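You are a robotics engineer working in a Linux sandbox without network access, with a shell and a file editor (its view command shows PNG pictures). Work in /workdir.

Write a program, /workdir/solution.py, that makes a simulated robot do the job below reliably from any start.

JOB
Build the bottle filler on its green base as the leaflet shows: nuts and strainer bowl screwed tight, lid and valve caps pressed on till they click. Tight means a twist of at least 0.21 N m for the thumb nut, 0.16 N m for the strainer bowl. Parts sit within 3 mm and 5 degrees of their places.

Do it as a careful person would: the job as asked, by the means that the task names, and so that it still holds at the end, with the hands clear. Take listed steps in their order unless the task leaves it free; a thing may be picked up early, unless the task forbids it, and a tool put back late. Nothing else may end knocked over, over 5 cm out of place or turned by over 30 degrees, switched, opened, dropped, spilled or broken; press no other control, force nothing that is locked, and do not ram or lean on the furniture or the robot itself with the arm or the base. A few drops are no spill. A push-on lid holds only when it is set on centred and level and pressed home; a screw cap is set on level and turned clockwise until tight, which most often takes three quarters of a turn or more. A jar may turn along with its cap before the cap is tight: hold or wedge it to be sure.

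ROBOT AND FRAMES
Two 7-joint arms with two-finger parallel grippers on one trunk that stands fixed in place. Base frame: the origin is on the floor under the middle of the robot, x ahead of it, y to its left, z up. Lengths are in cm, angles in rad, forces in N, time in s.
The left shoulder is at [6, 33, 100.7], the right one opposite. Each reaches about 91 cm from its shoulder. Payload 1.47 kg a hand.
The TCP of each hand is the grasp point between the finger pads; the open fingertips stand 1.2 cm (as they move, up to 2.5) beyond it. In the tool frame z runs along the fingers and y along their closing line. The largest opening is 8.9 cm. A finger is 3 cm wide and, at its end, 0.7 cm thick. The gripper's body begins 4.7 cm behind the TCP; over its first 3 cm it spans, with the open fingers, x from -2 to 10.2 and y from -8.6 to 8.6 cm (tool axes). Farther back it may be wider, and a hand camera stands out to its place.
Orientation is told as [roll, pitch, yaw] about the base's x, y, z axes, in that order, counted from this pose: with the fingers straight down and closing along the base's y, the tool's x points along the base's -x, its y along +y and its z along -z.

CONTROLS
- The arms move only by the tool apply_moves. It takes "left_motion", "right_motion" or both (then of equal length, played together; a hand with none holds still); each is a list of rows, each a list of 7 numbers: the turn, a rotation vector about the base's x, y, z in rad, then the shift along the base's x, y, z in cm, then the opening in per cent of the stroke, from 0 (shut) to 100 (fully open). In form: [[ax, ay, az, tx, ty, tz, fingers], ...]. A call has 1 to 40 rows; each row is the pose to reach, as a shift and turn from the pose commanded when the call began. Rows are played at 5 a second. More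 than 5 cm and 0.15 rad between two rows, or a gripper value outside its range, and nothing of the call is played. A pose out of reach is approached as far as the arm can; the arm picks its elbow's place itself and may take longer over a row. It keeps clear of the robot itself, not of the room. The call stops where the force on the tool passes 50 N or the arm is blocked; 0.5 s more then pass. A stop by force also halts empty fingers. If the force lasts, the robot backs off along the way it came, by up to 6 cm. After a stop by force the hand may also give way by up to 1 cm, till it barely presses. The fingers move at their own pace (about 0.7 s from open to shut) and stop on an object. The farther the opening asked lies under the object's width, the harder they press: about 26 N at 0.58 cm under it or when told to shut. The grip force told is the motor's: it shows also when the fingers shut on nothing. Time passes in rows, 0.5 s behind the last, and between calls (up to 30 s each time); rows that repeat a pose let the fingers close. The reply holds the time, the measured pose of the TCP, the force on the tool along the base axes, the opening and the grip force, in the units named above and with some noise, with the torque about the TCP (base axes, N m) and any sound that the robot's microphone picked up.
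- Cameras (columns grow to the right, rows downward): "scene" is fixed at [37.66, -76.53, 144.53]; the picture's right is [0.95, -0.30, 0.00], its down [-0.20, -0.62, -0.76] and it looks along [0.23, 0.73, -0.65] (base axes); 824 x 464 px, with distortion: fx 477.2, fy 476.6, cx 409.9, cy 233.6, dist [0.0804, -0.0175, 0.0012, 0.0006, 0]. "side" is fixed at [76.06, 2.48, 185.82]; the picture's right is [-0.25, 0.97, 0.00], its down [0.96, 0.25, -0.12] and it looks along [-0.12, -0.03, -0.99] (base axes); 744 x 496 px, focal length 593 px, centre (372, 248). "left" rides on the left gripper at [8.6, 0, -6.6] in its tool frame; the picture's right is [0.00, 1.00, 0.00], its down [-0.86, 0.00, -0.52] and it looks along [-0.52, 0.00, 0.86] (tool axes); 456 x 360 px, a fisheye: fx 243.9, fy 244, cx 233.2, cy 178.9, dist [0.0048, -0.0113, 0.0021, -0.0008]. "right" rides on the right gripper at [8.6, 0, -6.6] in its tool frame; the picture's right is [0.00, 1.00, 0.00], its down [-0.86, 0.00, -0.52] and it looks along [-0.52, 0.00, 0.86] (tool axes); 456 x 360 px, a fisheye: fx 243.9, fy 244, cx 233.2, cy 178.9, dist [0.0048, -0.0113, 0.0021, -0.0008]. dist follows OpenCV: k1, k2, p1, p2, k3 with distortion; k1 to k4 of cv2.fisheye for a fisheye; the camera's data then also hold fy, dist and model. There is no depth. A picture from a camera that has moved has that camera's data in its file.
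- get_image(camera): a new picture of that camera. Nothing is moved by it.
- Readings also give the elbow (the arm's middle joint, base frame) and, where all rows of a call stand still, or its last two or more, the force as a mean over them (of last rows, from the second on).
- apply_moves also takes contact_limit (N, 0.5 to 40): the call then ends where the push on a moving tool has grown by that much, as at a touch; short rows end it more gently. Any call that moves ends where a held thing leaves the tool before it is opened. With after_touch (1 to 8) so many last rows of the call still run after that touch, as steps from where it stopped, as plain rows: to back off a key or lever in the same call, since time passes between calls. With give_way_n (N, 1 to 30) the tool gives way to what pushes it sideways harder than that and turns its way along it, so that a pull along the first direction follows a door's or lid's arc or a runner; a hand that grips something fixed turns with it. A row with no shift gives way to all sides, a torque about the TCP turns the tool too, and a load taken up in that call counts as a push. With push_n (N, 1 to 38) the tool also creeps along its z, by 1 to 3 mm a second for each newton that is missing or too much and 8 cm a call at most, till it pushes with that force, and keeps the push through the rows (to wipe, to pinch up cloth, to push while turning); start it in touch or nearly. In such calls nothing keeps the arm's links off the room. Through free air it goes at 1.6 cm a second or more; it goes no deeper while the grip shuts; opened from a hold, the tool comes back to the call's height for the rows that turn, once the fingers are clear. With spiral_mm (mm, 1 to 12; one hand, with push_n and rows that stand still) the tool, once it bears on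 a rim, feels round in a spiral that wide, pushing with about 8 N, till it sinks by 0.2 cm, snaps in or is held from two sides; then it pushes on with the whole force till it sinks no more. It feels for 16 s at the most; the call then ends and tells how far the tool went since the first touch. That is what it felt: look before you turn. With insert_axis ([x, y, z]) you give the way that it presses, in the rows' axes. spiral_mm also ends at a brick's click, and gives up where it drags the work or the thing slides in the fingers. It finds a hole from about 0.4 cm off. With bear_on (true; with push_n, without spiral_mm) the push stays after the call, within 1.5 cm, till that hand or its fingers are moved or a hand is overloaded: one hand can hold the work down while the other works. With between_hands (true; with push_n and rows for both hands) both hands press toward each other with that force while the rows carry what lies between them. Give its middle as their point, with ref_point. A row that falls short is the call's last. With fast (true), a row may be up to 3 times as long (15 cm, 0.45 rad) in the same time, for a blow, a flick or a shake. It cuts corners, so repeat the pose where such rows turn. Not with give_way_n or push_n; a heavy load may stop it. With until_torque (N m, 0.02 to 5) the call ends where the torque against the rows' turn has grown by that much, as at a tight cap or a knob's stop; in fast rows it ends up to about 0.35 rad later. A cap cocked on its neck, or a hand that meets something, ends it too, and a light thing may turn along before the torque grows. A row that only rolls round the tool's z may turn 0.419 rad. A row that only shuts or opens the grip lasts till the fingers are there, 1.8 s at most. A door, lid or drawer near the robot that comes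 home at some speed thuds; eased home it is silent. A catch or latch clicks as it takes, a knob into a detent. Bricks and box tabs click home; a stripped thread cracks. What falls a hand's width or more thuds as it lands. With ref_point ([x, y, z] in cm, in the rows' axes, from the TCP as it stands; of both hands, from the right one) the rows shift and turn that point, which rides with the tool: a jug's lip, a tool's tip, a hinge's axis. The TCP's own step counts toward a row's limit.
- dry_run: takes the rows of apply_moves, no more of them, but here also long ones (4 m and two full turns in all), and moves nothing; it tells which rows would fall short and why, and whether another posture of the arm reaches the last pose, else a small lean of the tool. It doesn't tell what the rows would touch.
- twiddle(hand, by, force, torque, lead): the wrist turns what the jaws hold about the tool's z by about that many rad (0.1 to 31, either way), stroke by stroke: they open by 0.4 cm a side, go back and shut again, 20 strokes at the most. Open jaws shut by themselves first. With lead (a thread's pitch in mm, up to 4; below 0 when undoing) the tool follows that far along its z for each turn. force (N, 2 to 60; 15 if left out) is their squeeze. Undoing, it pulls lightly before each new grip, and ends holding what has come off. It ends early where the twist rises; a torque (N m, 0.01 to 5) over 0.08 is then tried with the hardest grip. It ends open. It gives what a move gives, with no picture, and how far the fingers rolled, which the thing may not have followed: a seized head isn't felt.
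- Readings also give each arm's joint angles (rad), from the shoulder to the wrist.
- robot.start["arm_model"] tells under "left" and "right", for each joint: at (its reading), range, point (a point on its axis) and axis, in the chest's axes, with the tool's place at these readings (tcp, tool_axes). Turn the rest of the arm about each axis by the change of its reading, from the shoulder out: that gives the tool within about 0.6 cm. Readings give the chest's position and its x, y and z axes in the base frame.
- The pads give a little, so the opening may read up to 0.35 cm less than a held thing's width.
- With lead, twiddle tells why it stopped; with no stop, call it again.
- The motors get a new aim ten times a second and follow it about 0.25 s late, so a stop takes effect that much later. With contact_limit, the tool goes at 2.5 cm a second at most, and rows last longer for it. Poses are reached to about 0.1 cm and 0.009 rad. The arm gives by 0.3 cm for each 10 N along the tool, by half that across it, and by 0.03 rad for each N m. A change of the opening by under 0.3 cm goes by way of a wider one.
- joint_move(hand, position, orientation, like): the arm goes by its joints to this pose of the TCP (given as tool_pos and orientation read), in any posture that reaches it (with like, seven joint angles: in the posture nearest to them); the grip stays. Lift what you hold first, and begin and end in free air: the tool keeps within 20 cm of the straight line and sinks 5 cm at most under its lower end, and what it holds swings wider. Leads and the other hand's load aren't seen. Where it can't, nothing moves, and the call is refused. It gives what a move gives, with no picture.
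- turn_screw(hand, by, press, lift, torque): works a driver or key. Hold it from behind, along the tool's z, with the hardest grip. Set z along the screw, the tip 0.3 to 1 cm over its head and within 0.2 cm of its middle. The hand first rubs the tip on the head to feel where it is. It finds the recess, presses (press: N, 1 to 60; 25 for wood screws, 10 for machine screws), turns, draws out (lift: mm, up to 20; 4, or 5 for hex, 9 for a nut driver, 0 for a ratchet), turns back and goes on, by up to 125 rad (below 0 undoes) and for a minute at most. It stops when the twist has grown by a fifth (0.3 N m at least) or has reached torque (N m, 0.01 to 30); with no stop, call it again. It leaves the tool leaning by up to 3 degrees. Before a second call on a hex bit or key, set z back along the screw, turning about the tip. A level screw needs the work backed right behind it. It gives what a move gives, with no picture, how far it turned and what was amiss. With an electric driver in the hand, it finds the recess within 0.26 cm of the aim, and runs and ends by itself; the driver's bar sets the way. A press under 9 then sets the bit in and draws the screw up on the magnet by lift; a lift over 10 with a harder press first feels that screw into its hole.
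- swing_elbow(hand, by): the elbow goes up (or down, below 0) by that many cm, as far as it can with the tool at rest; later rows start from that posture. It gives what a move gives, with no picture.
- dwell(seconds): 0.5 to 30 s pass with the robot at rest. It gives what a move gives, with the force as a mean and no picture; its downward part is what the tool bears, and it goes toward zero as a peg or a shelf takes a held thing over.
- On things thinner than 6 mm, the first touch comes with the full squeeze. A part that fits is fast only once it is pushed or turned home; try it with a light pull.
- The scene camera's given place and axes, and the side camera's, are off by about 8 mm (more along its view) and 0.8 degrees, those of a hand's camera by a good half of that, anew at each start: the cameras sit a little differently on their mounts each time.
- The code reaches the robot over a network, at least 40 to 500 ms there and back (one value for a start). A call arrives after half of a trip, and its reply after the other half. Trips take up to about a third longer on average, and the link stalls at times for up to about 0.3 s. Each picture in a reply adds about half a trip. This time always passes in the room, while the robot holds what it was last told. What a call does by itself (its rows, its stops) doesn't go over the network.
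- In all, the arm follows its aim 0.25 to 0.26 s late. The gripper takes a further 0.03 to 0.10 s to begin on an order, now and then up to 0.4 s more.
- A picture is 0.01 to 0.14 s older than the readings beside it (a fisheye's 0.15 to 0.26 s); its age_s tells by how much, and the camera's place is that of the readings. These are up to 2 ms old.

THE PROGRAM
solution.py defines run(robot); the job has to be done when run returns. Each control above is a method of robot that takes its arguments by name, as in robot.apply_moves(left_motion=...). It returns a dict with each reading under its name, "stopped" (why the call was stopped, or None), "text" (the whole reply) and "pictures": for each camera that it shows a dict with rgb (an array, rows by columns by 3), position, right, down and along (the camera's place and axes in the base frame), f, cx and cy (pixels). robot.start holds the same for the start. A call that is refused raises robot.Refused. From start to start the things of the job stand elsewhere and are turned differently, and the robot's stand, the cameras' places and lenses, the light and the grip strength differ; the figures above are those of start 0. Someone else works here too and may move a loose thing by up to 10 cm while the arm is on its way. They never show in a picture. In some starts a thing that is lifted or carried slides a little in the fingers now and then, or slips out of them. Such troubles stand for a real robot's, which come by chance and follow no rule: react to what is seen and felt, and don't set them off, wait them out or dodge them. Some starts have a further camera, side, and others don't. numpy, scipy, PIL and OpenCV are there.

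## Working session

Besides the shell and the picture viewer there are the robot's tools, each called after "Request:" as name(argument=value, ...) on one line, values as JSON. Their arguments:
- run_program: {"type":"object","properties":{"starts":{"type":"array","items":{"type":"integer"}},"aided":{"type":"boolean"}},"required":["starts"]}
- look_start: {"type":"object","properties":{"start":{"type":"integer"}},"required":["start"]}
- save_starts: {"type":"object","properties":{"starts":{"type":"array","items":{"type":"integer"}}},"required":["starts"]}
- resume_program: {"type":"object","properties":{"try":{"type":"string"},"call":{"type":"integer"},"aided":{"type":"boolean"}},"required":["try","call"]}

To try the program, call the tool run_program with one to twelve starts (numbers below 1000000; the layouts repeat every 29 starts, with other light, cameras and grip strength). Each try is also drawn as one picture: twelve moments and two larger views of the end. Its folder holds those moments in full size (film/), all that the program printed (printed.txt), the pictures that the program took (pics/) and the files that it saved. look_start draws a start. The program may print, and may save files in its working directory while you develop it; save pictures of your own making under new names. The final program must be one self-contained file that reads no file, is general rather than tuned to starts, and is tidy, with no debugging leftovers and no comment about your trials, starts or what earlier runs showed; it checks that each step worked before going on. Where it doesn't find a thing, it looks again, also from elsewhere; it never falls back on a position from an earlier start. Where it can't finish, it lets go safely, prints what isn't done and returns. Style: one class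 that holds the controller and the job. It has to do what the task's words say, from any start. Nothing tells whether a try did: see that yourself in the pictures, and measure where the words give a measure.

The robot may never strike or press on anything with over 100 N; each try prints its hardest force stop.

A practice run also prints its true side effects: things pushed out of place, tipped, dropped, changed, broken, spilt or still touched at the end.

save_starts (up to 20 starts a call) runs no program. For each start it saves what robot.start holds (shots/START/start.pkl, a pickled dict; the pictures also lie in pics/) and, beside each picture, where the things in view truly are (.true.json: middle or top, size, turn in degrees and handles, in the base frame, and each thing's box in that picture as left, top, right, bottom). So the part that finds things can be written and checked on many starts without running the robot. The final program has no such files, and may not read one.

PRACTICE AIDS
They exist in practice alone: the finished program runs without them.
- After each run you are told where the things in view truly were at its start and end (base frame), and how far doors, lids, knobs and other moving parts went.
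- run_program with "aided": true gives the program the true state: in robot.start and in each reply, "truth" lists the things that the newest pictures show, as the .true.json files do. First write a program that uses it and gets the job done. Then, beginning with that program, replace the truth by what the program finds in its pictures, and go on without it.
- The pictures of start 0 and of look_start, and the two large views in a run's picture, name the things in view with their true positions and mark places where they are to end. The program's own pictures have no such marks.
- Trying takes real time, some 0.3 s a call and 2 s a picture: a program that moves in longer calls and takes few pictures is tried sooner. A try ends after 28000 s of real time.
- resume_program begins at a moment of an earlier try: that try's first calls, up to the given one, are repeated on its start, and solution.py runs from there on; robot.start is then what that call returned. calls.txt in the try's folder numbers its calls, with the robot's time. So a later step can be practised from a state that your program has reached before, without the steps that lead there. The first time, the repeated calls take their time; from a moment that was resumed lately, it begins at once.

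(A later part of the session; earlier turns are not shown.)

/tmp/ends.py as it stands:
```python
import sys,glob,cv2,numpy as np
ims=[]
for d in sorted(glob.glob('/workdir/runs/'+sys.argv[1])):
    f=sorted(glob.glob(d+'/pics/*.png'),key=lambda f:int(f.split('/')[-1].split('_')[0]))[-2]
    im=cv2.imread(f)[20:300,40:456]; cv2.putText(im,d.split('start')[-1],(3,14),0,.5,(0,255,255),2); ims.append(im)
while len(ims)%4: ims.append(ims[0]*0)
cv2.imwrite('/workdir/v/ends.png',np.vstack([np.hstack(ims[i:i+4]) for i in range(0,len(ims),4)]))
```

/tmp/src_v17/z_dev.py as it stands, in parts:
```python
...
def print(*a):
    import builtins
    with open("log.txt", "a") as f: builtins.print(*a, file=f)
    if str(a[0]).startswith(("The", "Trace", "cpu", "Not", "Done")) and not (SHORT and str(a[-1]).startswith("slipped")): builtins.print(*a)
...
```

Request:
run_program(starts=[135,136,137,138,139,140,141,142,143,144,145,146])

```text
start 135: the program ran to its end; ended at 1408 s after 667 calls; force stops 0; side effects: none; picture: runs/044_start135/film.png
truly, at the start (base frame, cm): drip pan middle [56.1, 35.9, 74.9], turned -95.0 degrees; bottle nest middle [65.7, 31.7, 75.4], turned -87.0 degrees; sample bottle middle [79.7, 30.0, 78.1], turned -70.0 degrees; sample bottle middle [72.6, 30.7, 78.1], turned -97.0 degrees; sample bottle middle [73.3, 25.4, 78.1], turned -82.0 degrees; filler column middle [73.0, -22.5, 83.1], turned -90.0 degrees; filler column middle [73.0, -27.7, 83.1], turned -90.0 degrees; manifold middle [55.8, 4.3, 75.9], turned -89.0 degrees; filling spout middle [73.0, -32.7, 79.3], turned -90.0 degrees; filling spout middle [73.0, -37.5, 79.3], turned -90.0 degrees; filling spout middle [73.0, -42.3, 79.3], turned -90.0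 degrees; strainer middle [56.7, -29.9, 75.9], turned -87.0 degrees; thumb nut middle [77.0, 18.2, 74.8], turned -80.0 degrees; thumb nut middle [80.9, 10.5, 74.8], turned -84.0 degrees; valve cap middle [66.1, -22.0, 75.0], turned -115.0 degrees; valve cap middle [63.4, -28.8, 75.0], turned -87.0 degrees
truly, at the end (base frame, cm): drip pan middle [69.6, -2.4, 75.9], turned -90.0 degrees; bottle nest middle [69.5, -2.4, 76.8], turned -90.0 degrees; sample bottle middle [69.6, -8.0, 79.9], turned -99.0 degrees; sample bottle middle [69.5, 3.1, 79.9], turned -128.0 degrees; sample bottle middle [69.6, -2.5, 79.9], turned -82.0 degrees; filler column middle [69.5, -12.5, 83.5], turned -91.0 degrees; filler column middle [69.5, 14.5, 83.5], turned 179.0 degrees; manifold middle [69.5, 1.1, 89.9], turned -90.0 degrees; filling spout middle [69.5, 3.0, 88.9], turned 168.0 degrees; filling spout middle [69.5, -2.4, 88.9], turned -78.0 degrees; filling spout middle [69.6, -7.9, 88.9], turned -78.0 degrees; strainer middle [69.5, 8.8, 94.4], turned -109.0 degrees; thumb nut middle [69.5, -12.5, 91.4], turned -103.0 degrees; thumb nut middle [69.5, 14.5, 91.4], turned -125.0 degrees; valve cap middle [69.5, -2.4, 93.0], turned -42.0 degrees; valve cap middle [69.5, 3.0, 93.0], turned -160.0 degrees
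Done: the bottle filler is built.

start 136: the program ran to its end; ended at 1445 s after 651 calls; force stops 0; side effects: none; picture: runs/044_start136/film.png
truly, at the start (base frame, cm): drip pan middle [58.3, 31.0, 74.9], turned -91.0 degrees; bottle nest middle [66.8, 29.8, 75.4], turned -81.0 degrees; sample bottle middle [77.9, 36.6, 78.1], turned -110.0 degrees; sample bottle middle [74.2, 29.7, 78.1], turned -83.0 degrees; sample bottle middle [77.0, 22.6, 78.1], turned -112.0 degrees; filler column middle [73.0, -22.5, 83.1], turned -90.0 degrees; filler column middle [73.0, -27.7, 83.1], turned -90.0 degrees; manifold middle [59.3, 5.0, 75.9], turned -83.0 degrees; filling spout middle [73.0, -32.7, 79.3], turned -90.0 degrees; filling spout middle [73.0, -37.5, 79.3], turned -90.0 degrees; filling spout middle [73.0, -42.3, 79.3], turned -90.0 degrees; strainer middle [55.7, -31.3, 75.9], turned -102.0 degrees; thumb nut middle [85.3, 1.8, 74.8], turned -80.0 degrees; thumb nut middle [79.3, 1.2, 74.8], turned -65.0 degrees; valve cap middle [65.2, -25.6, 75.0], turned -86.0 degrees; valve cap middle [64.2, -30.7, 75.0], turned -79.0 degrees
truly, at the end (base frame, cm): drip pan middle [69.4, -2.5, 75.9], turned -90.0 degrees; bottle nest middle [69.5, -2.5, 76.8], turned -90.0 degrees; sample bottle middle [69.5, -2.5, 79.9], turned -151.0 degrees; sample bottle middle [69.5, -8.0, 79.9], turned -114.0 degrees; sample bottle middle [69.5, 3.0, 79.9], turned -162.0 degrees; filler column middle [69.5, -12.5, 83.5], turned -92.0 degrees; filler column middle [69.5, 14.5, 83.5], turned 178.0 degrees; manifold middle [69.6, 1.1, 89.9], turned -90.0 degrees; filling spout middle [69.5, 3.1, 88.9], turned -90.0 degrees; filling spout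 middle [69.5, -2.4, 88.9], turned -102.0 degrees; filling spout middle [69.6, -7.9, 88.9], turned -50.0 degrees; strainer middle [69.6, 8.8, 94.4], turned -108.0 degrees; thumb nut middle [69.5, -12.5, 91.4], turned -43.0 degrees; thumb nut middle [69.5, 14.5, 91.4], turned -94.0 degrees; valve cap middle [69.5, -2.4, 93.0], turned -128.0 degrees; valve cap middle [69.6, -7.9, 93.0], turned -19.0 degrees
Done: the bottle filler is built.

start 137: the program ran to its end; ended at 2217 s after 1001 calls; force stops 0; side effects: none; picture: runs/044_start137/film.png
truly, at the start (base frame, cm): drip pan middle [56.2, 31.0, 74.9], turned -93.0 degrees; bottle nest middle [66.0, 34.4, 75.4], turned -82.0 degrees; sample bottle middle [79.1, 40.6, 78.1], turned -73.0 degrees; sample bottle middle [73.7, 34.2, 78.1], turned -107.0 degrees; sample bottle middle [76.3, 22.5, 78.1], turned -95.0 degrees; filler column middle [73.0, -22.5, 83.1], turned -90.0 degrees; filler column middle [73.0, -27.7, 83.1], turned -90.0 degrees; manifold middle [58.8, 5.2, 75.9], turned -85.0 degrees; filling spout middle [73.0, -32.7, 79.3], turned -90.0 degrees; filling spout middle [73.0, -37.5, 79.3], turned -90.0 degrees; filling spout middle [73.0, -42.3, 79.3], turned -90.0 degrees; strainer middle [59.8, -31.1, 75.9], turned -101.0 degrees; thumb nut middle [80.1, 14.5, 74.8], turned -80.0 degrees; thumb nut middle [78.2, -0.1, 74.8], turned -118.0 degrees; valve cap middle [63.9, -18.0, 75.0], turned -123.0 degrees; valve cap middle [63.6, -23.5, 75.0], turned -82.0 degrees
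truly, at the end (base frame, cm): drip pan middle [69.5, -2.5, 75.9], turned -90.0 degrees; bottle nest middle [69.6, -2.5, 76.8], turned -91.0 degrees; sample bottle middle [69.7, 2.9, 79.9], turned -144.0 degrees; sample bottle middle [69.5, -8.1, 79.9], turned 75.0 degrees; sample bottle middle [69.6, -2.6, 79.9], turned -135.0 degrees; filler column middle [69.5, -12.5, 83.5], turned -92.0 degrees; filler column middle [69.5, 14.5, 83.5], turned 178.0 degrees; manifold middle [69.5, 1.0, 89.9], turned -90.0 degrees; filling spout middle [69.5, 3.0, 88.9], turned -78.0 degrees; filling spout middle [69.5, -2.5, 88.9], turned -131.0 degrees; filling spout middle [69.6, -7.9, 88.9], turned 13.0 degrees; strainer middle [69.5, 8.7, 94.4], turned -119.0 degrees; thumb nut middle [69.5, 14.5, 91.4], turned -91.0 degrees; thumb nut middle [69.5, -12.5, 91.4], turned 162.0 degrees; valve cap middle [69.6, -7.9, 93.0], turned -99.0 degrees; valve cap middle [69.5, 3.0, 93.0], turned -60.0 degrees
The bottle slipped out of the fingers.
The strainer bowl slipped out of the fingers.
The valve cap slipped out of the fingers.
Done: the bottle filler is built.

start 138: the program ran to its end; ended at 1686 s after 680 calls; force stops 0; side effects: none; picture: runs/044_start138/film.png
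truly, at the start (base frame, cm): drip pan middle [58.5, 31.7, 74.9], turned -76.0 degrees; bottle nest middle [67.6, 35.5, 75.4], turned -90.0 degrees; sample bottle middle [74.3, 37.1, 78.1], turned -105.0 degrees; sample bottle middle [75.3, 30.7, 78.1], turned -64.0 degrees; sample bottle middle [72.0, 21.4, 78.1], turned -90.0 degrees; filler column middle [73.0, -22.5, 83.1], turned -90.0 degrees; filler column middle [73.0, -27.7, 83.1], turned -90.0 degrees; manifold middle [58.5, 2.9, 75.9], turned -89.0 degrees; filling spout middle [73.0, -32.7, 79.3], turned -90.0 degrees; filling spout middle [73.0, -37.5, 79.3], turned -90.0 degrees; filling spout middle [73.0, -42.3, 79.3], turned -90.0 degrees; strainer middle [59.3, -31.1, 75.9], turned -58.0 degrees; thumb nut middle [77.8, 17.7, 74.8], turned -95.0 degrees; thumb nut middle [77.8, 9.1, 74.8], turned -85.0 degrees; valve cap middle [65.3, -24.3, 75.0], turned -74.0 degrees; valve cap middle [65.9, -31.5, 75.0], turned -103.0 degrees
truly, at the end (base frame, cm): drip pan middle [69.6, -2.6, 75.9], turned -90.0 degrees; bottle nest middle [69.6, -2.5, 76.8], turned 90.0 degrees; sample bottle middle [69.6, -2.6, 79.9], turned -105.0 degrees; sample bottle middle [69.6, 3.0, 79.9], turned -94.0 degrees; sample bottle middle [69.5, -8.0, 79.9], turned -111.0 degrees; filler column middle [69.5, -12.5, 83.5], turned -92.0 degrees; filler column middle [69.5, 14.5, 83.5], turned 178.0 degrees; manifold middle [69.6, 1.0, 89.9], turned -90.0 degrees; filling spout middle [69.5, 3.1, 88.9], turned -89.0 degrees; filling spout middle [69.6, -2.4, 88.9], turned -76.0 degrees; filling spout middle [69.5, -7.9, 88.9], turned -42.0 degrees; strainer middle [69.6, 8.7, 94.4], turned -77.0 degrees; thumb nut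 middle [69.5, -12.5, 91.4], turned -75.0 degrees; thumb nut middle [69.5, 14.5, 91.4], turned -140.0 degrees; valve cap middle [69.6, -2.4, 93.0], turned 0.0 degrees; valve cap middle [69.5, -7.9, 93.0], turned -33.0 degrees
Done: the bottle filler is built.

start 139: the program ran to its end; ended at 1508 s after 676 calls; force stops 0; side effects: none; picture: runs/044_start139/film.png
truly, at the start (base frame, cm): drip pan middle [56.4, 35.4, 74.9], turned -92.0 degrees; bottle nest middle [65.0, 34.5, 75.4], turned -84.0 degrees; sample bottle middle [72.3, 41.2, 78.1], turned -63.0 degrees; sample bottle middle [73.9, 30.6, 78.1], turned -84.0 degrees; sample bottle middle [76.7, 23.2, 78.1], turned -96.0 degrees; filler column middle [73.0, -22.5, 83.1], turned -90.0 degrees; filler column middle [73.0, -27.7, 83.1], turned -90.0 degrees; manifold middle [60.5, 2.2, 75.9], turned -88.0 degrees; filling spout middle [73.0, -32.7, 79.3], turned -90.0 degrees; filling spout middle [73.0, -37.5, 79.3], turned -90.0 degrees; filling spout middle [73.0, -42.3, 79.3], turned -90.0 degrees; strainer middle [59.0, -33.6, 75.9], turned -93.0 degrees; thumb nut middle [82.7, 10.1, 74.8], turned -88.0 degrees; thumb nut middle [80.6, -5.8, 74.8], turned -113.0 degrees; valve cap middle [67.0, -25.7, 75.0], turned -98.0 degrees; valve cap middle [60.9, -27.0, 75.0], turned -78.0 degrees
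truly, at the end (base frame, cm): drip pan middle [69.5, -2.5, 75.9], turned -90.0 degrees; bottle nest middle [69.5, -2.4, 76.8], turned -89.0 degrees; sample bottle middle [69.6, -7.9, 79.9], turned -92.0 degrees; sample bottle middle [69.5, 3.0, 79.9], turned -124.0 degrees; sample bottle middle [69.5, -2.4, 79.9], turned -137.0 degrees; filler column middle [69.5, -12.4, 83.5], turned -91.0 degrees; filler column middle [69.5, 14.5, 83.5], turned 179.0 degrees; manifold middle [69.5, 1.1, 89.9], turned -90.0 degrees; filling spout middle [69.5, 3.1, 88.9], turned -89.0 degrees; filling spout middle [69.5, -2.5, 88.9], turned -99.0 degrees; filling spout middle [69.6, -7.9, 88.9], turned -50.0 degrees; strainer middle [69.4, 8.9, 94.4], turned -104.0 degrees; thumb nut middle [69.5, -12.4, 91.4], turned -127.0 degrees; thumb nut middle [69.5, 14.5, 91.4], turned -151.0 degrees; valve cap middle [69.6, -7.9, 93.0], turned -37.0 degrees; valve cap middle [69.5, -2.5, 93.0], turned -28.0 degrees
Done: the bottle filler is built.

start 140: the program ran to its end; ended at 1546 s after 661 calls; force stops 0; side effects: none; picture: runs/044_start140/film.png
truly, at the start (base frame, cm): drip pan middle [56.4, 28.3, 74.9], turned -90.0 degrees; bottle nest middle [66.8, 34.0, 75.4], turned -87.0 degrees; sample bottle middle [75.4, 40.7, 78.1], turned -89.0 degrees; sample bottle middle [81.1, 33.8, 78.1], turned -69.0 degrees; sample bottle middle [73.0, 23.6, 78.1], turned -101.0 degrees; filler column middle [73.0, -22.5, 83.1], turned -90.0 degrees; filler column middle [73.0, -27.7, 83.1], turned -90.0 degrees; manifold middle [56.7, 2.6, 75.9], turned -93.0 degrees; filling spout middle [73.0, -32.7, 79.3], turned -90.0 degrees; filling spout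 middle [73.0, -37.5, 79.3], turned -90.0 degrees; filling spout middle [73.0, -42.3, 79.3], turned -90.0 degrees; strainer middle [54.7, -28.0, 75.9], turned -94.0 degrees; thumb nut middle [80.5, 16.9, 74.8], turned -88.0 degrees; thumb nut middle [83.3, 0.0, 74.8], turned -116.0 degrees; valve cap middle [63.8, -21.8, 75.0], turned -81.0 degrees; valve cap middle [60.4, -30.6, 75.0], turned -98.0 degrees
truly, at the end (base frame, cm): drip pan middle [69.5, -2.5, 75.9], turned -90.0 degrees; bottle nest middle [69.5, -2.5, 76.8], turned -90.0 degrees; sample bottle middle [69.6, -8.0, 79.9], turned -119.0 degrees; sample bottle middle [69.6, 3.0, 79.9], turned -128.0 degrees; sample bottle middle [69.6, -2.6, 79.9], turned -141.0 degrees; filler column middle [69.5, -12.5, 83.5], turned -92.0 degrees; filler column middle [69.5, 14.5, 83.5], turned 179.0 degrees; manifold middle [69.5, 1.0, 89.9], turned -90.0 degrees; filling spout middle [69.5, 3.0, 88.9], turned -89.0 degrees; filling spout middle [69.5, -2.5, 88.9], turned -100.0 degrees; filling spout middle [69.5, -8.0, 88.9], turned -39.0 degrees; strainer middle [69.4, 8.8, 94.4], turned -124.0 degrees; thumb nut middle [69.5, -12.5, 91.4], turned -101.0 degrees; thumb nut middle [69.5, 14.5, 91.4], turned -175.0 degrees; valve cap middle [69.5, -2.5, 93.0], turned -31.0 degrees; valve cap middle [69.5, 3.0, 93.0], turned -67.0 degrees
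Done: the bottle filler is built.

start 141: the program ran to its end; ended at 1461 s after 637 calls; force stops 0; side effects: none; picture: runs/044_start141/film.png
truly, at the start (base frame, cm): drip pan middle [56.1, 26.1, 74.9], turned -75.0 degrees; bottle nest middle [66.9, 31.9, 75.4], turned -91.0 degrees; sample bottle middle [82.6, 26.6, 78.1], turned -54.0 degrees; sample bottle middle [74.7, 33.7, 78.1], turned -69.0 degrees; sample bottle middle [73.0, 21.6, 78.1], turned -103.0 degrees; filler column middle [73.0, -22.5, 83.1], turned -90.0 degrees; filler column middle [73.0, -27.7, 83.1], turned -90.0 degrees; manifold middle [57.1, -1.4, 75.9], turned -76.0 degrees; filling spout middle [73.0, -32.7, 79.3], turned -90.0 degrees; filling spout middle [73.0, -37.5, 79.3], turned -90.0 degrees; filling spout middle [73.0, -42.3, 79.3], turned -90.0 degrees; strainer middle [57.3, -30.8, 75.9], turned -71.0 degrees; thumb nut middle [77.9, 10.6, 74.8], turned -81.0 degrees; thumb nut middle [81.7, 1.7, 74.8], turned -64.0 degrees; valve cap middle [65.4, -21.5, 75.0], turned -98.0 degrees; valve cap middle [65.2, -26.8, 75.0], turned -69.0 degrees
truly, at the end (base frame, cm): drip pan middle [69.5, -2.5, 75.9], turned -90.0 degrees; bottle nest middle [69.5, -2.5, 76.8], turned 90.0 degrees; sample bottle middle [69.5, 3.1, 79.9], turned -114.0 degrees; sample bottle middle [69.5, -8.1, 79.9], turned -99.0 degrees; sample bottle middle [69.6, -2.6, 79.9], turned -142.0 degrees; filler column middle [69.5, -12.5, 83.5], turned -92.0 degrees; filler column middle [69.5, 14.5, 83.5], turned 178.0 degrees; manifold middle [69.6, 1.0, 89.9], turned -90.0 degrees; filling spout middle [69.6, 3.0, 88.9], turned -89.0 degrees; filling spout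 middle [69.5, -2.4, 88.9], turned -99.0 degrees; filling spout middle [69.5, -8.0, 88.9], turned -38.0 degrees; strainer middle [69.5, 8.8, 94.4], turned -83.0 degrees; thumb nut middle [69.5, -12.5, 91.4], turned -90.0 degrees; thumb nut middle [69.5, 14.5, 91.4], turned -117.0 degrees; valve cap middle [69.5, -2.4, 93.0], turned -138.0 degrees; valve cap middle [69.5, -8.0, 93.0], turned 1.0 degrees
Done: the bottle filler is built.

start 142: the program ran to its end; ended at 1682 s after 770 calls; force stops 0; side effects: none; picture: runs/044_start142/film.png
truly, at the start (base frame, cm): drip pan middle [55.9, 30.0, 74.9], turned -89.0 degrees; bottle nest middle [65.0, 31.3, 75.4], turned -91.0 degrees; sample bottle middle [76.2, 36.0, 78.1], turned -112.0 degrees; sample bottle middle [77.2, 28.8, 78.1], turned -85.0 degrees; sample bottle middle [78.0, 23.3, 78.1], turned -57.0 degrees; filler column middle [73.0, -22.5, 83.1], turned -90.0 degrees; filler column middle [73.0, -27.7, 83.1], turned -90.0 degrees; manifold middle [57.9, -2.7, 75.9], turned -82.0 degrees; filling spout middle [73.0, -32.7, 79.3], turned -90.0 degrees; filling spout middle [73.0, -37.5, 79.3], turned -90.0 degrees; filling spout middle [73.0, -42.3, 79.3], turned -90.0 degrees; strainer middle [56.1, -29.5, 75.9], turned -85.0 degrees; thumb nut middle [81.6, 14.5, 74.8], turned -126.0 degrees; thumb nut middle [84.7, -2.8, 74.8], turned -81.0 degrees; valve cap middle [67.1, -24.3, 75.0], turned -69.0 degrees; valve cap middle [63.0, -30.5, 75.0], turned -80.0 degrees
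truly, at the end (base frame, cm): drip pan middle [69.5, -2.5, 75.9], turned -90.0 degrees; bottle nest middle [69.5, -2.5, 76.8], turned 91.0 degrees; sample bottle middle [69.6, -8.1, 79.9], turned -140.0 degrees; sample bottle middle [69.5, -2.6, 79.9], turned -85.0 degrees; sample bottle middle [69.5, 3.0, 79.9], turned -96.0 degrees; filler column middle [69.5, -12.5, 83.5], turned -92.0 degrees; filler column middle [69.5, 14.5, 83.5], turned 178.0 degrees; manifold middle [69.5, 1.1, 89.9], turned -90.0 degrees; filling spout middle [69.5, 3.0, 88.9], turned -89.0 degrees; filling spout middle [69.5, -2.4, 88.9], turned -99.0 degrees; filling spout middle [69.5, -7.9, 88.9], turned -90.0 degrees; strainer middle [69.4, 8.8, 94.4], turned -117.0 degrees; thumb nut middle [69.5, -12.5, 91.4], turned 157.0 degrees; thumb nut middle [69.5, 14.5, 91.4], turned -140.0 degrees; valve cap middle [69.5, -7.9, 93.0], turned 0.0 degrees; valve cap middle [69.5, -2.4, 93.0], turned -49.0 degrees
The bottle nest slipped out of the fingers.
The thumb nut slipped out of the fingers.
Done: the bottle filler is built.

start 143: the program ran to its end; ended at 1468 s after 689 calls; force stops 0; side effects: none; picture: runs/044_start143/film.png
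truly, at the start (base frame, cm): drip pan middle [55.8, 29.0, 74.9], turned -86.0 degrees; bottle nest middle [67.4, 35.5, 75.4], turned -94.0 degrees; sample bottle middle [79.9, 37.5, 78.1], turned -107.0 degrees; sample bottle middle [78.3, 25.1, 78.1], turned -104.0 degrees; sample bottle middle [72.9, 24.1, 78.1], turned -95.0 degrees; filler column middle [73.0, -22.5, 83.1], turned -90.0 degrees; filler column middle [73.0, -27.7, 83.1], turned -90.0 degrees; manifold middle [57.4, -0.8, 75.9], turned -77.0 degrees; filling spout middle [73.0, -32.7, 79.3], turned -90.0 degrees; filling spout middle [73.0, -37.5, 79.3], turned -90.0 degrees; filling spout middle [73.0, -42.3, 79.3], turned -90.0 degrees; strainer middle [56.3, -31.5, 75.9], turned -113.0 degrees; thumb nut middle [78.3, 17.4, 74.8], turned -73.0 degrees; thumb nut middle [82.6, -1.6, 74.8], turned -66.0 degrees; valve cap middle [66.5, -25.1, 75.0], turned -69.0 degrees; valve cap middle [62.4, -31.0, 75.0], turned -89.0 degrees
truly, at the end (base frame, cm): drip pan middle [69.6, -2.5, 75.9], turned 90.0 degrees; bottle nest middle [69.6, -2.5, 76.8], turned -90.0 degrees; sample bottle middle [69.6, -8.0, 79.9], turned -137.0 degrees; sample bottle middle [69.6, -2.5, 79.9], turned -154.0 degrees; sample bottle middle [69.6, 3.0, 79.9], turned -124.0 degrees; filler column middle [69.5, -12.5, 83.5], turned -91.0 degrees; filler column middle [69.5, 14.5, 83.5], turned 178.0 degrees; manifold middle [69.5, 1.1, 89.9], turned -90.0 degrees; filling spout middle [69.6, 3.0, 88.9], turned -90.0 degrees; filling spout middle [69.5, -2.5, 88.9], turned -100.0 degrees; filling spout middle [69.5, -8.0, 88.9], turned -91.0 degrees; strainer middle [69.5, 9.0, 94.4], turned -123.0 degrees; thumb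 nut middle [69.5, -12.5, 91.4], turned -88.0 degrees; thumb nut middle [69.5, 14.5, 91.4], turned -116.0 degrees; valve cap middle [69.5, -8.0, 93.0], turned -9.0 degrees; valve cap middle [69.5, -2.5, 93.0], turned -39.0 degrees
The drip pan slipped out of the fingers.
Done: the bottle filler is built.

start 144: the program ran to its end; ended at 1847 s after 856 calls; force stops 0; side effects: none; picture: runs/044_start144/film.png
truly, at the start (base frame, cm): drip pan middle [57.0, 31.0, 74.9], turned -101.0 degrees; bottle nest middle [66.8, 31.1, 75.4], turned -88.0 degrees; sample bottle middle [75.2, 39.5, 78.1], turned -60.0 degrees; sample bottle middle [81.8, 23.7, 78.1], turned -81.0 degrees; sample bottle middle [74.2, 23.9, 78.1], turned -114.0 degrees; filler column middle [73.0, -22.5, 83.1], turned -90.0 degrees; filler column middle [73.0, -27.7, 83.1], turned -90.0 degrees; manifold middle [57.0, -0.5, 75.9], turned -87.0 degrees; filling spout middle [73.0, -32.7, 79.3], turned -90.0 degrees; filling spout middle [73.0, -37.5, 79.3], turned -90.0 degrees; filling spout middle [73.0, -42.3, 79.3], turned -90.0 degrees; strainer middle [54.5, -33.0, 75.9], turned -98.0 degrees; thumb nut middle [79.2, 11.0, 74.8], turned -53.0 degrees; thumb nut middle [81.3, -1.5, 74.8], turned -72.0 degrees; valve cap middle [65.4, -18.5, 75.0], turned -106.0 degrees; valve cap middle [64.2, -24.8, 75.0], turned -68.0 degrees
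truly, at the end (base frame, cm): drip pan middle [69.5, -2.5, 75.9], turned -90.0 degrees; bottle nest middle [69.5, -2.5, 76.8], turned -91.0 degrees; sample bottle middle [69.5, -8.0, 79.9], turned 58.0 degrees; sample bottle middle [69.6, 3.1, 79.9], turned -141.0 degrees; sample bottle middle [69.5, -2.5, 79.9], turned -154.0 degrees; filler column middle [69.5, -12.5, 83.5], turned -92.0 degrees; filler column middle [69.5, 14.5, 83.5], turned 179.0 degrees; manifold middle [69.5, 1.1, 89.9], turned -90.0 degrees; filling spout middle [69.5, 3.1, 88.9], turned -89.0 degrees; filling spout middle [69.5, -2.5, 88.9], turned -101.0 degrees; filling spout middle [69.5, -7.9, 88.9], turned -50.0 degrees; strainer middle [69.6, 8.9, 94.4], turned -105.0 degrees; thumb nut middle [69.5, -12.5, 91.4], turned -50.0 degrees; thumb nut middle [69.5, 14.5, 91.4], turned -123.0 degrees; valve cap middle [69.5, -7.9, 93.0], turned -125.0 degrees; valve cap middle [69.6, 3.1, 93.0], turned -134.0 degrees
The bottle slipped out of the fingers.
The column slipped out of the fingers.
The valve cap slipped out of the fingers.
Done: the bottle filler is built.

start 145: the program ran to its end; ended at 1669 s after 748 calls; force stops 0; side effects: none; picture: runs/044_start145/film.png
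truly, at the start (base frame, cm): drip pan middle [57.9, 32.0, 74.9], turned -90.0 degrees; bottle nest middle [65.6, 28.0, 75.4], turned -89.0 degrees; sample bottle middle [75.2, 40.5, 78.1], turned -56.0 degrees; sample bottle middle [72.9, 30.6, 78.1], turned -89.0 degrees; sample bottle middle [74.5, 22.8, 78.1], turned -90.0 degrees; filler column middle [73.0, -22.5, 83.1], turned -90.0 degrees; filler column middle [73.0, -27.7, 83.1], turned -90.0 degrees; manifold middle [56.5, 1.2, 75.9], turned -87.0 degrees; filling spout middle [73.0, -32.7, 79.3], turned -90.0 degrees; filling spout middle [73.0, -37.5, 79.3], turned -90.0 degrees; filling spout middle [73.0, -42.3, 79.3], turned -90.0 degrees; strainer middle [56.3, -32.5, 75.9], turned -75.0 degrees; thumb nut middle [80.9, -1.6, 74.8], turned -95.0 degrees; thumb nut middle [78.2, 5.4, 74.8], turned -98.0 degrees; valve cap middle [62.7, -26.0, 75.0], turned -90.0 degrees; valve cap middle [64.4, -33.4, 75.0], turned -93.0 degrees
truly, at the end (base frame, cm): drip pan middle [69.5, -2.5, 75.9], turned -90.0 degrees; bottle nest middle [69.4, -2.4, 76.8], turned 89.0 degrees; sample bottle middle [69.4, -8.0, 79.9], turned 41.0 degrees; sample bottle middle [69.5, 3.2, 79.9], turned -119.0 degrees; sample bottle middle [69.5, -2.4, 79.9], turned -131.0 degrees; filler column middle [69.5, -12.5, 83.5], turned -92.0 degrees; filler column middle [69.5, 14.5, 83.5], turned 179.0 degrees; manifold middle [69.6, 1.1, 89.9], turned -90.0 degrees; filling spout middle [69.5, 3.0, 88.9], turned -90.0 degrees; filling spout middle [69.5, -2.5, 88.9], turned -101.0 degrees; filling spout middle [69.5, -7.9, 88.9], turned -89.0 degrees; strainer middle [69.5, 8.8, 94.4], turned -83.0 degrees; thumb nut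 middle [69.5, 14.5, 91.4], turned -142.0 degrees; thumb nut middle [69.5, -12.5, 91.4], turned -135.0 degrees; valve cap middle [69.5, 3.0, 93.0], turned -90.0 degrees; valve cap middle [69.5, -7.9, 93.0], turned -53.0 degrees
The bottle slipped out of the fingers.
Done: the bottle filler is built.

start 146: the program ran to its end; ended at 1359 s after 640 calls; force stops 0; side effects: none; picture: runs/044_start146/film.png
truly, at the start (base frame, cm): drip pan middle [57.6, 27.5, 74.9], turned -96.0 degrees; bottle nest middle [67.8, 27.6, 75.4], turned -91.0 degrees; sample bottle middle [75.7, 40.2, 78.1], turned -110.0 degrees; sample bottle middle [75.0, 32.0, 78.1], turned -121.0 degrees; sample bottle middle [78.4, 24.5, 78.1], turned -97.0 degrees; filler column middle [73.0, -22.5, 83.1], turned -90.0 degrees; filler column middle [73.0, -27.7, 83.1], turned -90.0 degrees; manifold middle [55.8, 2.3, 75.9], turned -85.0 degrees; filling spout middle [73.0, -32.7, 79.3], turned -90.0 degrees; filling spout middle [73.0, -37.5, 79.3], turned -90.0 degrees; filling spout middle [73.0, -42.3, 79.3], turned -90.0 degrees; strainer middle [57.1, -30.2, 75.9], turned -82.0 degrees; thumb nut middle [79.9, 10.6, 74.8], turned -108.0 degrees; thumb nut middle [79.1, -0.4, 74.8], turned -112.0 degrees; valve cap middle [66.1, -24.8, 75.0], turned -103.0 degrees; valve cap middle [64.9, -32.0, 75.0], turned -84.0 degrees
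truly, at the end (base frame, cm): drip pan middle [69.5, -2.6, 75.9], turned -90.0 degrees; bottle nest middle [69.6, -2.6, 76.8], turned -90.0 degrees; sample bottle middle [69.6, -2.6, 79.9], turned -151.0 degrees; sample bottle middle [69.7, 2.8, 79.9], turned -151.0 degrees; sample bottle middle [69.6, -8.1, 79.9], turned -118.0 degrees; filler column middle [69.5, -12.5, 83.5], turned -92.0 degrees; filler column middle [69.5, 14.5, 83.5], turned 178.0 degrees; manifold middle [69.6, 1.1, 89.9], turned -90.0 degrees; filling spout middle [69.6, 3.0, 88.9], turned -90.0 degrees; filling spout middle [69.6, -2.4, 88.9], turned -100.0 degrees; filling spout middle [69.6, -7.9, 88.9], turned -40.0 degrees; strainer middle [69.6, 8.9, 94.4], turned -92.0 degrees; thumb nut middle [69.5, -12.5, 91.4], turned -106.0 degrees; thumb nut middle [69.5, 14.5, 91.4], turned -156.0 degrees; valve cap middle [69.6, -2.4, 93.0], turned -53.0 degrees; valve cap middle [69.6, -7.9, 93.0], turned -14.0 degrees
Done: the bottle filler is built.
```

```bash
cd /workdir && cmp solution.py /tmp/final_c.py && echo same; python3 /tmp/ends.py '044*'; ls -d runs/044* 2>/dev/null | head -20; ls
```

```text
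same
runs/044_start135
runs/044_start136
runs/044_start137
runs/044_start138
runs/044_start139
runs/044_start140
runs/044_start141
runs/044_start142
runs/044_start143
runs/044_start144
runs/044_start145
runs/044_start146
agree.py
arms.py
b1.py
b2.py
b3.py
b4.py
b5.py
b6.py
ba.py
build.py
c1.py
cases.py
dbg.py
dbg2.py
dev.py
e1.py
ed.py
el.py
el2.py
ev.py
f1.py
falls.py
final.py
geo.py
k1.py
k2.py
k3.py
lib0.py
mc.py
mc2.py
mock.py
mont.py
pics
prof.py
pv.py
q.py
rp.py
runs
rz.py
sc.sh
scatter.py
sh.py
shots
sl.py
solution.py
src
start0
t1.py
t10.py
t2.py
t3.py
t4.py
t5.py
t6.py
t7.py
t8.py
t9.py
tn.py
u1.py
u2.py
v
w1.py
w2.py
w3.py
w4.py
w5.py
w6.py
w7.py
w8.py
wg.py
x1.py
```

View /workdir/v/ends.png

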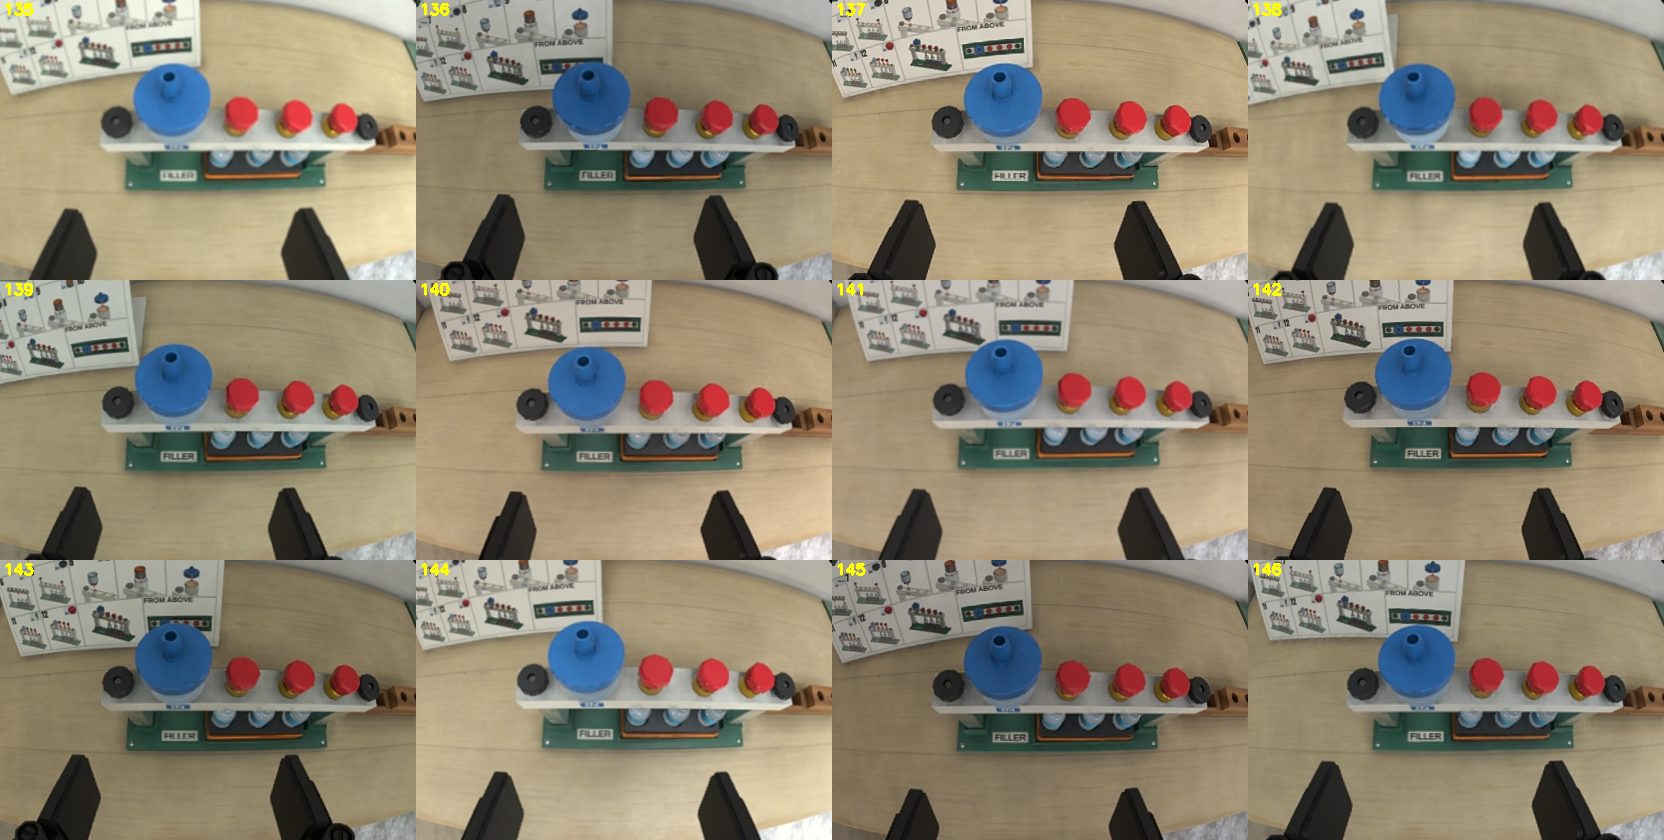

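```bash
cd /workdir && python3 -c "import ast;t=ast.parse(open('solution.py').read());print([(type(n).__name__,getattr(n,'name','')) for n in t.body if isinstance(n,(ast.ClassDef,ast.FunctionDef))])"; grep -nE "open\(|imread|imwrite|np\.load|pickle|truth|\.save\(" solution.py; grep -niE "trial|earlier run|start [0-9]|debug" solution.py; grep -nE "^(import|from) " solution.py; for d in runs/044*; do echo "$d: $(tail -n 1 $d/printed.txt)"; done
```

```text
[('FunctionDef', 'other_hand'), ('FunctionDef', 'frame'), ('FunctionDef', 'tool_frame'), ('FunctionDef', 'tool_angles'), ('FunctionDef', 'nudge'), ('FunctionDef', 'shifted'), ('FunctionDef', 'place'), ('FunctionDef', 'inverse'), ('FunctionDef', 'toward'), ('FunctionDef', 'yaw_of'), ('FunctionDef', 'lean_of'), ('FunctionDef', 'box'), ('FunctionDef', 'drum'), ('FunctionDef', 'line'), ('FunctionDef', 'ring'), ('FunctionDef', 'oblong'), ('FunctionDef', 'outline'), ('FunctionDef', 'skin'), ('FunctionDef', 'hull'), ('FunctionDef', 'distance'), ('FunctionDef', 'gap_to'), ('FunctionDef', 'blocked'), ('FunctionDef', 'shell'), ('FunctionDef', 'fingertip'), ('FunctionDef', 'hand_solids'), ('FunctionDef', 'hand_shape'), ('FunctionDef', 'between'), ('FunctionDef', 'step_to'), ('FunctionDef', 'stepped'), ('FunctionDef', 'top_grasp'), ('FunctionDef', 'pad_points'), ('FunctionDef', 'side_grasp'), ('FunctionDef', 'purchase'), ('FunctionDef', 'grasps_from_above'), ('FunctionDef', 'grasps_from_aside'), ('FunctionDef', 'grasps_by_the_ends'), ('FunctionDef', 'way_out'), ('FunctionDef', 'kind'), ('FunctionDef', 'resting'), ('FunctionDef', 'tipped'), ('FunctionDef', 'new_thing'), ('FunctionDef', 'new_seat'), ('ClassDef', 'BottleFiller'), ('FunctionDef', 'run')]
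32:TRIALS = [(0.25 * x, 0.2 * y, 0) for x, y in ((0, 0), (1, 0), (-1, 0), (0, 1), (0, -1), (2, 0), (-2, 0),
602:                trials = scale * self.random.normal(size=(300 * len(free), len(free)))
603:                trials[0] = 0
604:                steps = np.clip(np.rint(48 + 2 * trials @ slope.T).astype(int), 0, 96)
605:                score = contrast[np.arange(len(slope)), steps].mean(1) - 0.003 * ((amounts + trials) ** 2).sum(1)
606:                amounts = amounts + trials[score.argmax()]
1731:        for aside in place(frame(turn=(0, 0, tool_angles(self.aim[hand])[0])), TRIALS if is_long else TRIALS[:1] * 4):
7:import re
8:from functools import lru_cache, partial
9:from itertools import chain, product
10:from types import SimpleNamespace as Record
12:import cv2
13:import numpy as np
14:from scipy.ndimage import gaussian_filter1d
15:from scipy.optimize import least_squares
16:from scipy.spatial.transform import Rotation
17:from scipy.special import ndtr
runs/044_start135: Done: the bottle filler is built.
runs/044_start136: Done: the bottle filler is built.
runs/044_start137: Done: the bottle filler is built.
runs/044_start138: Done: the bottle filler is built.
runs/044_start139: Done: the bottle filler is built.
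runs/044_start140: Done: the bottle filler is built.
runs/044_start141: Done: the bottle filler is built.
runs/044_start142: Done: the bottle filler is built.
runs/044_start143: Done: the bottle filler is built.
runs/044_start144: Done: the bottle filler is built.
runs/044_start145: Done: the bottle filler is built.
runs/044_start146: Done: the bottle filler is built.
```

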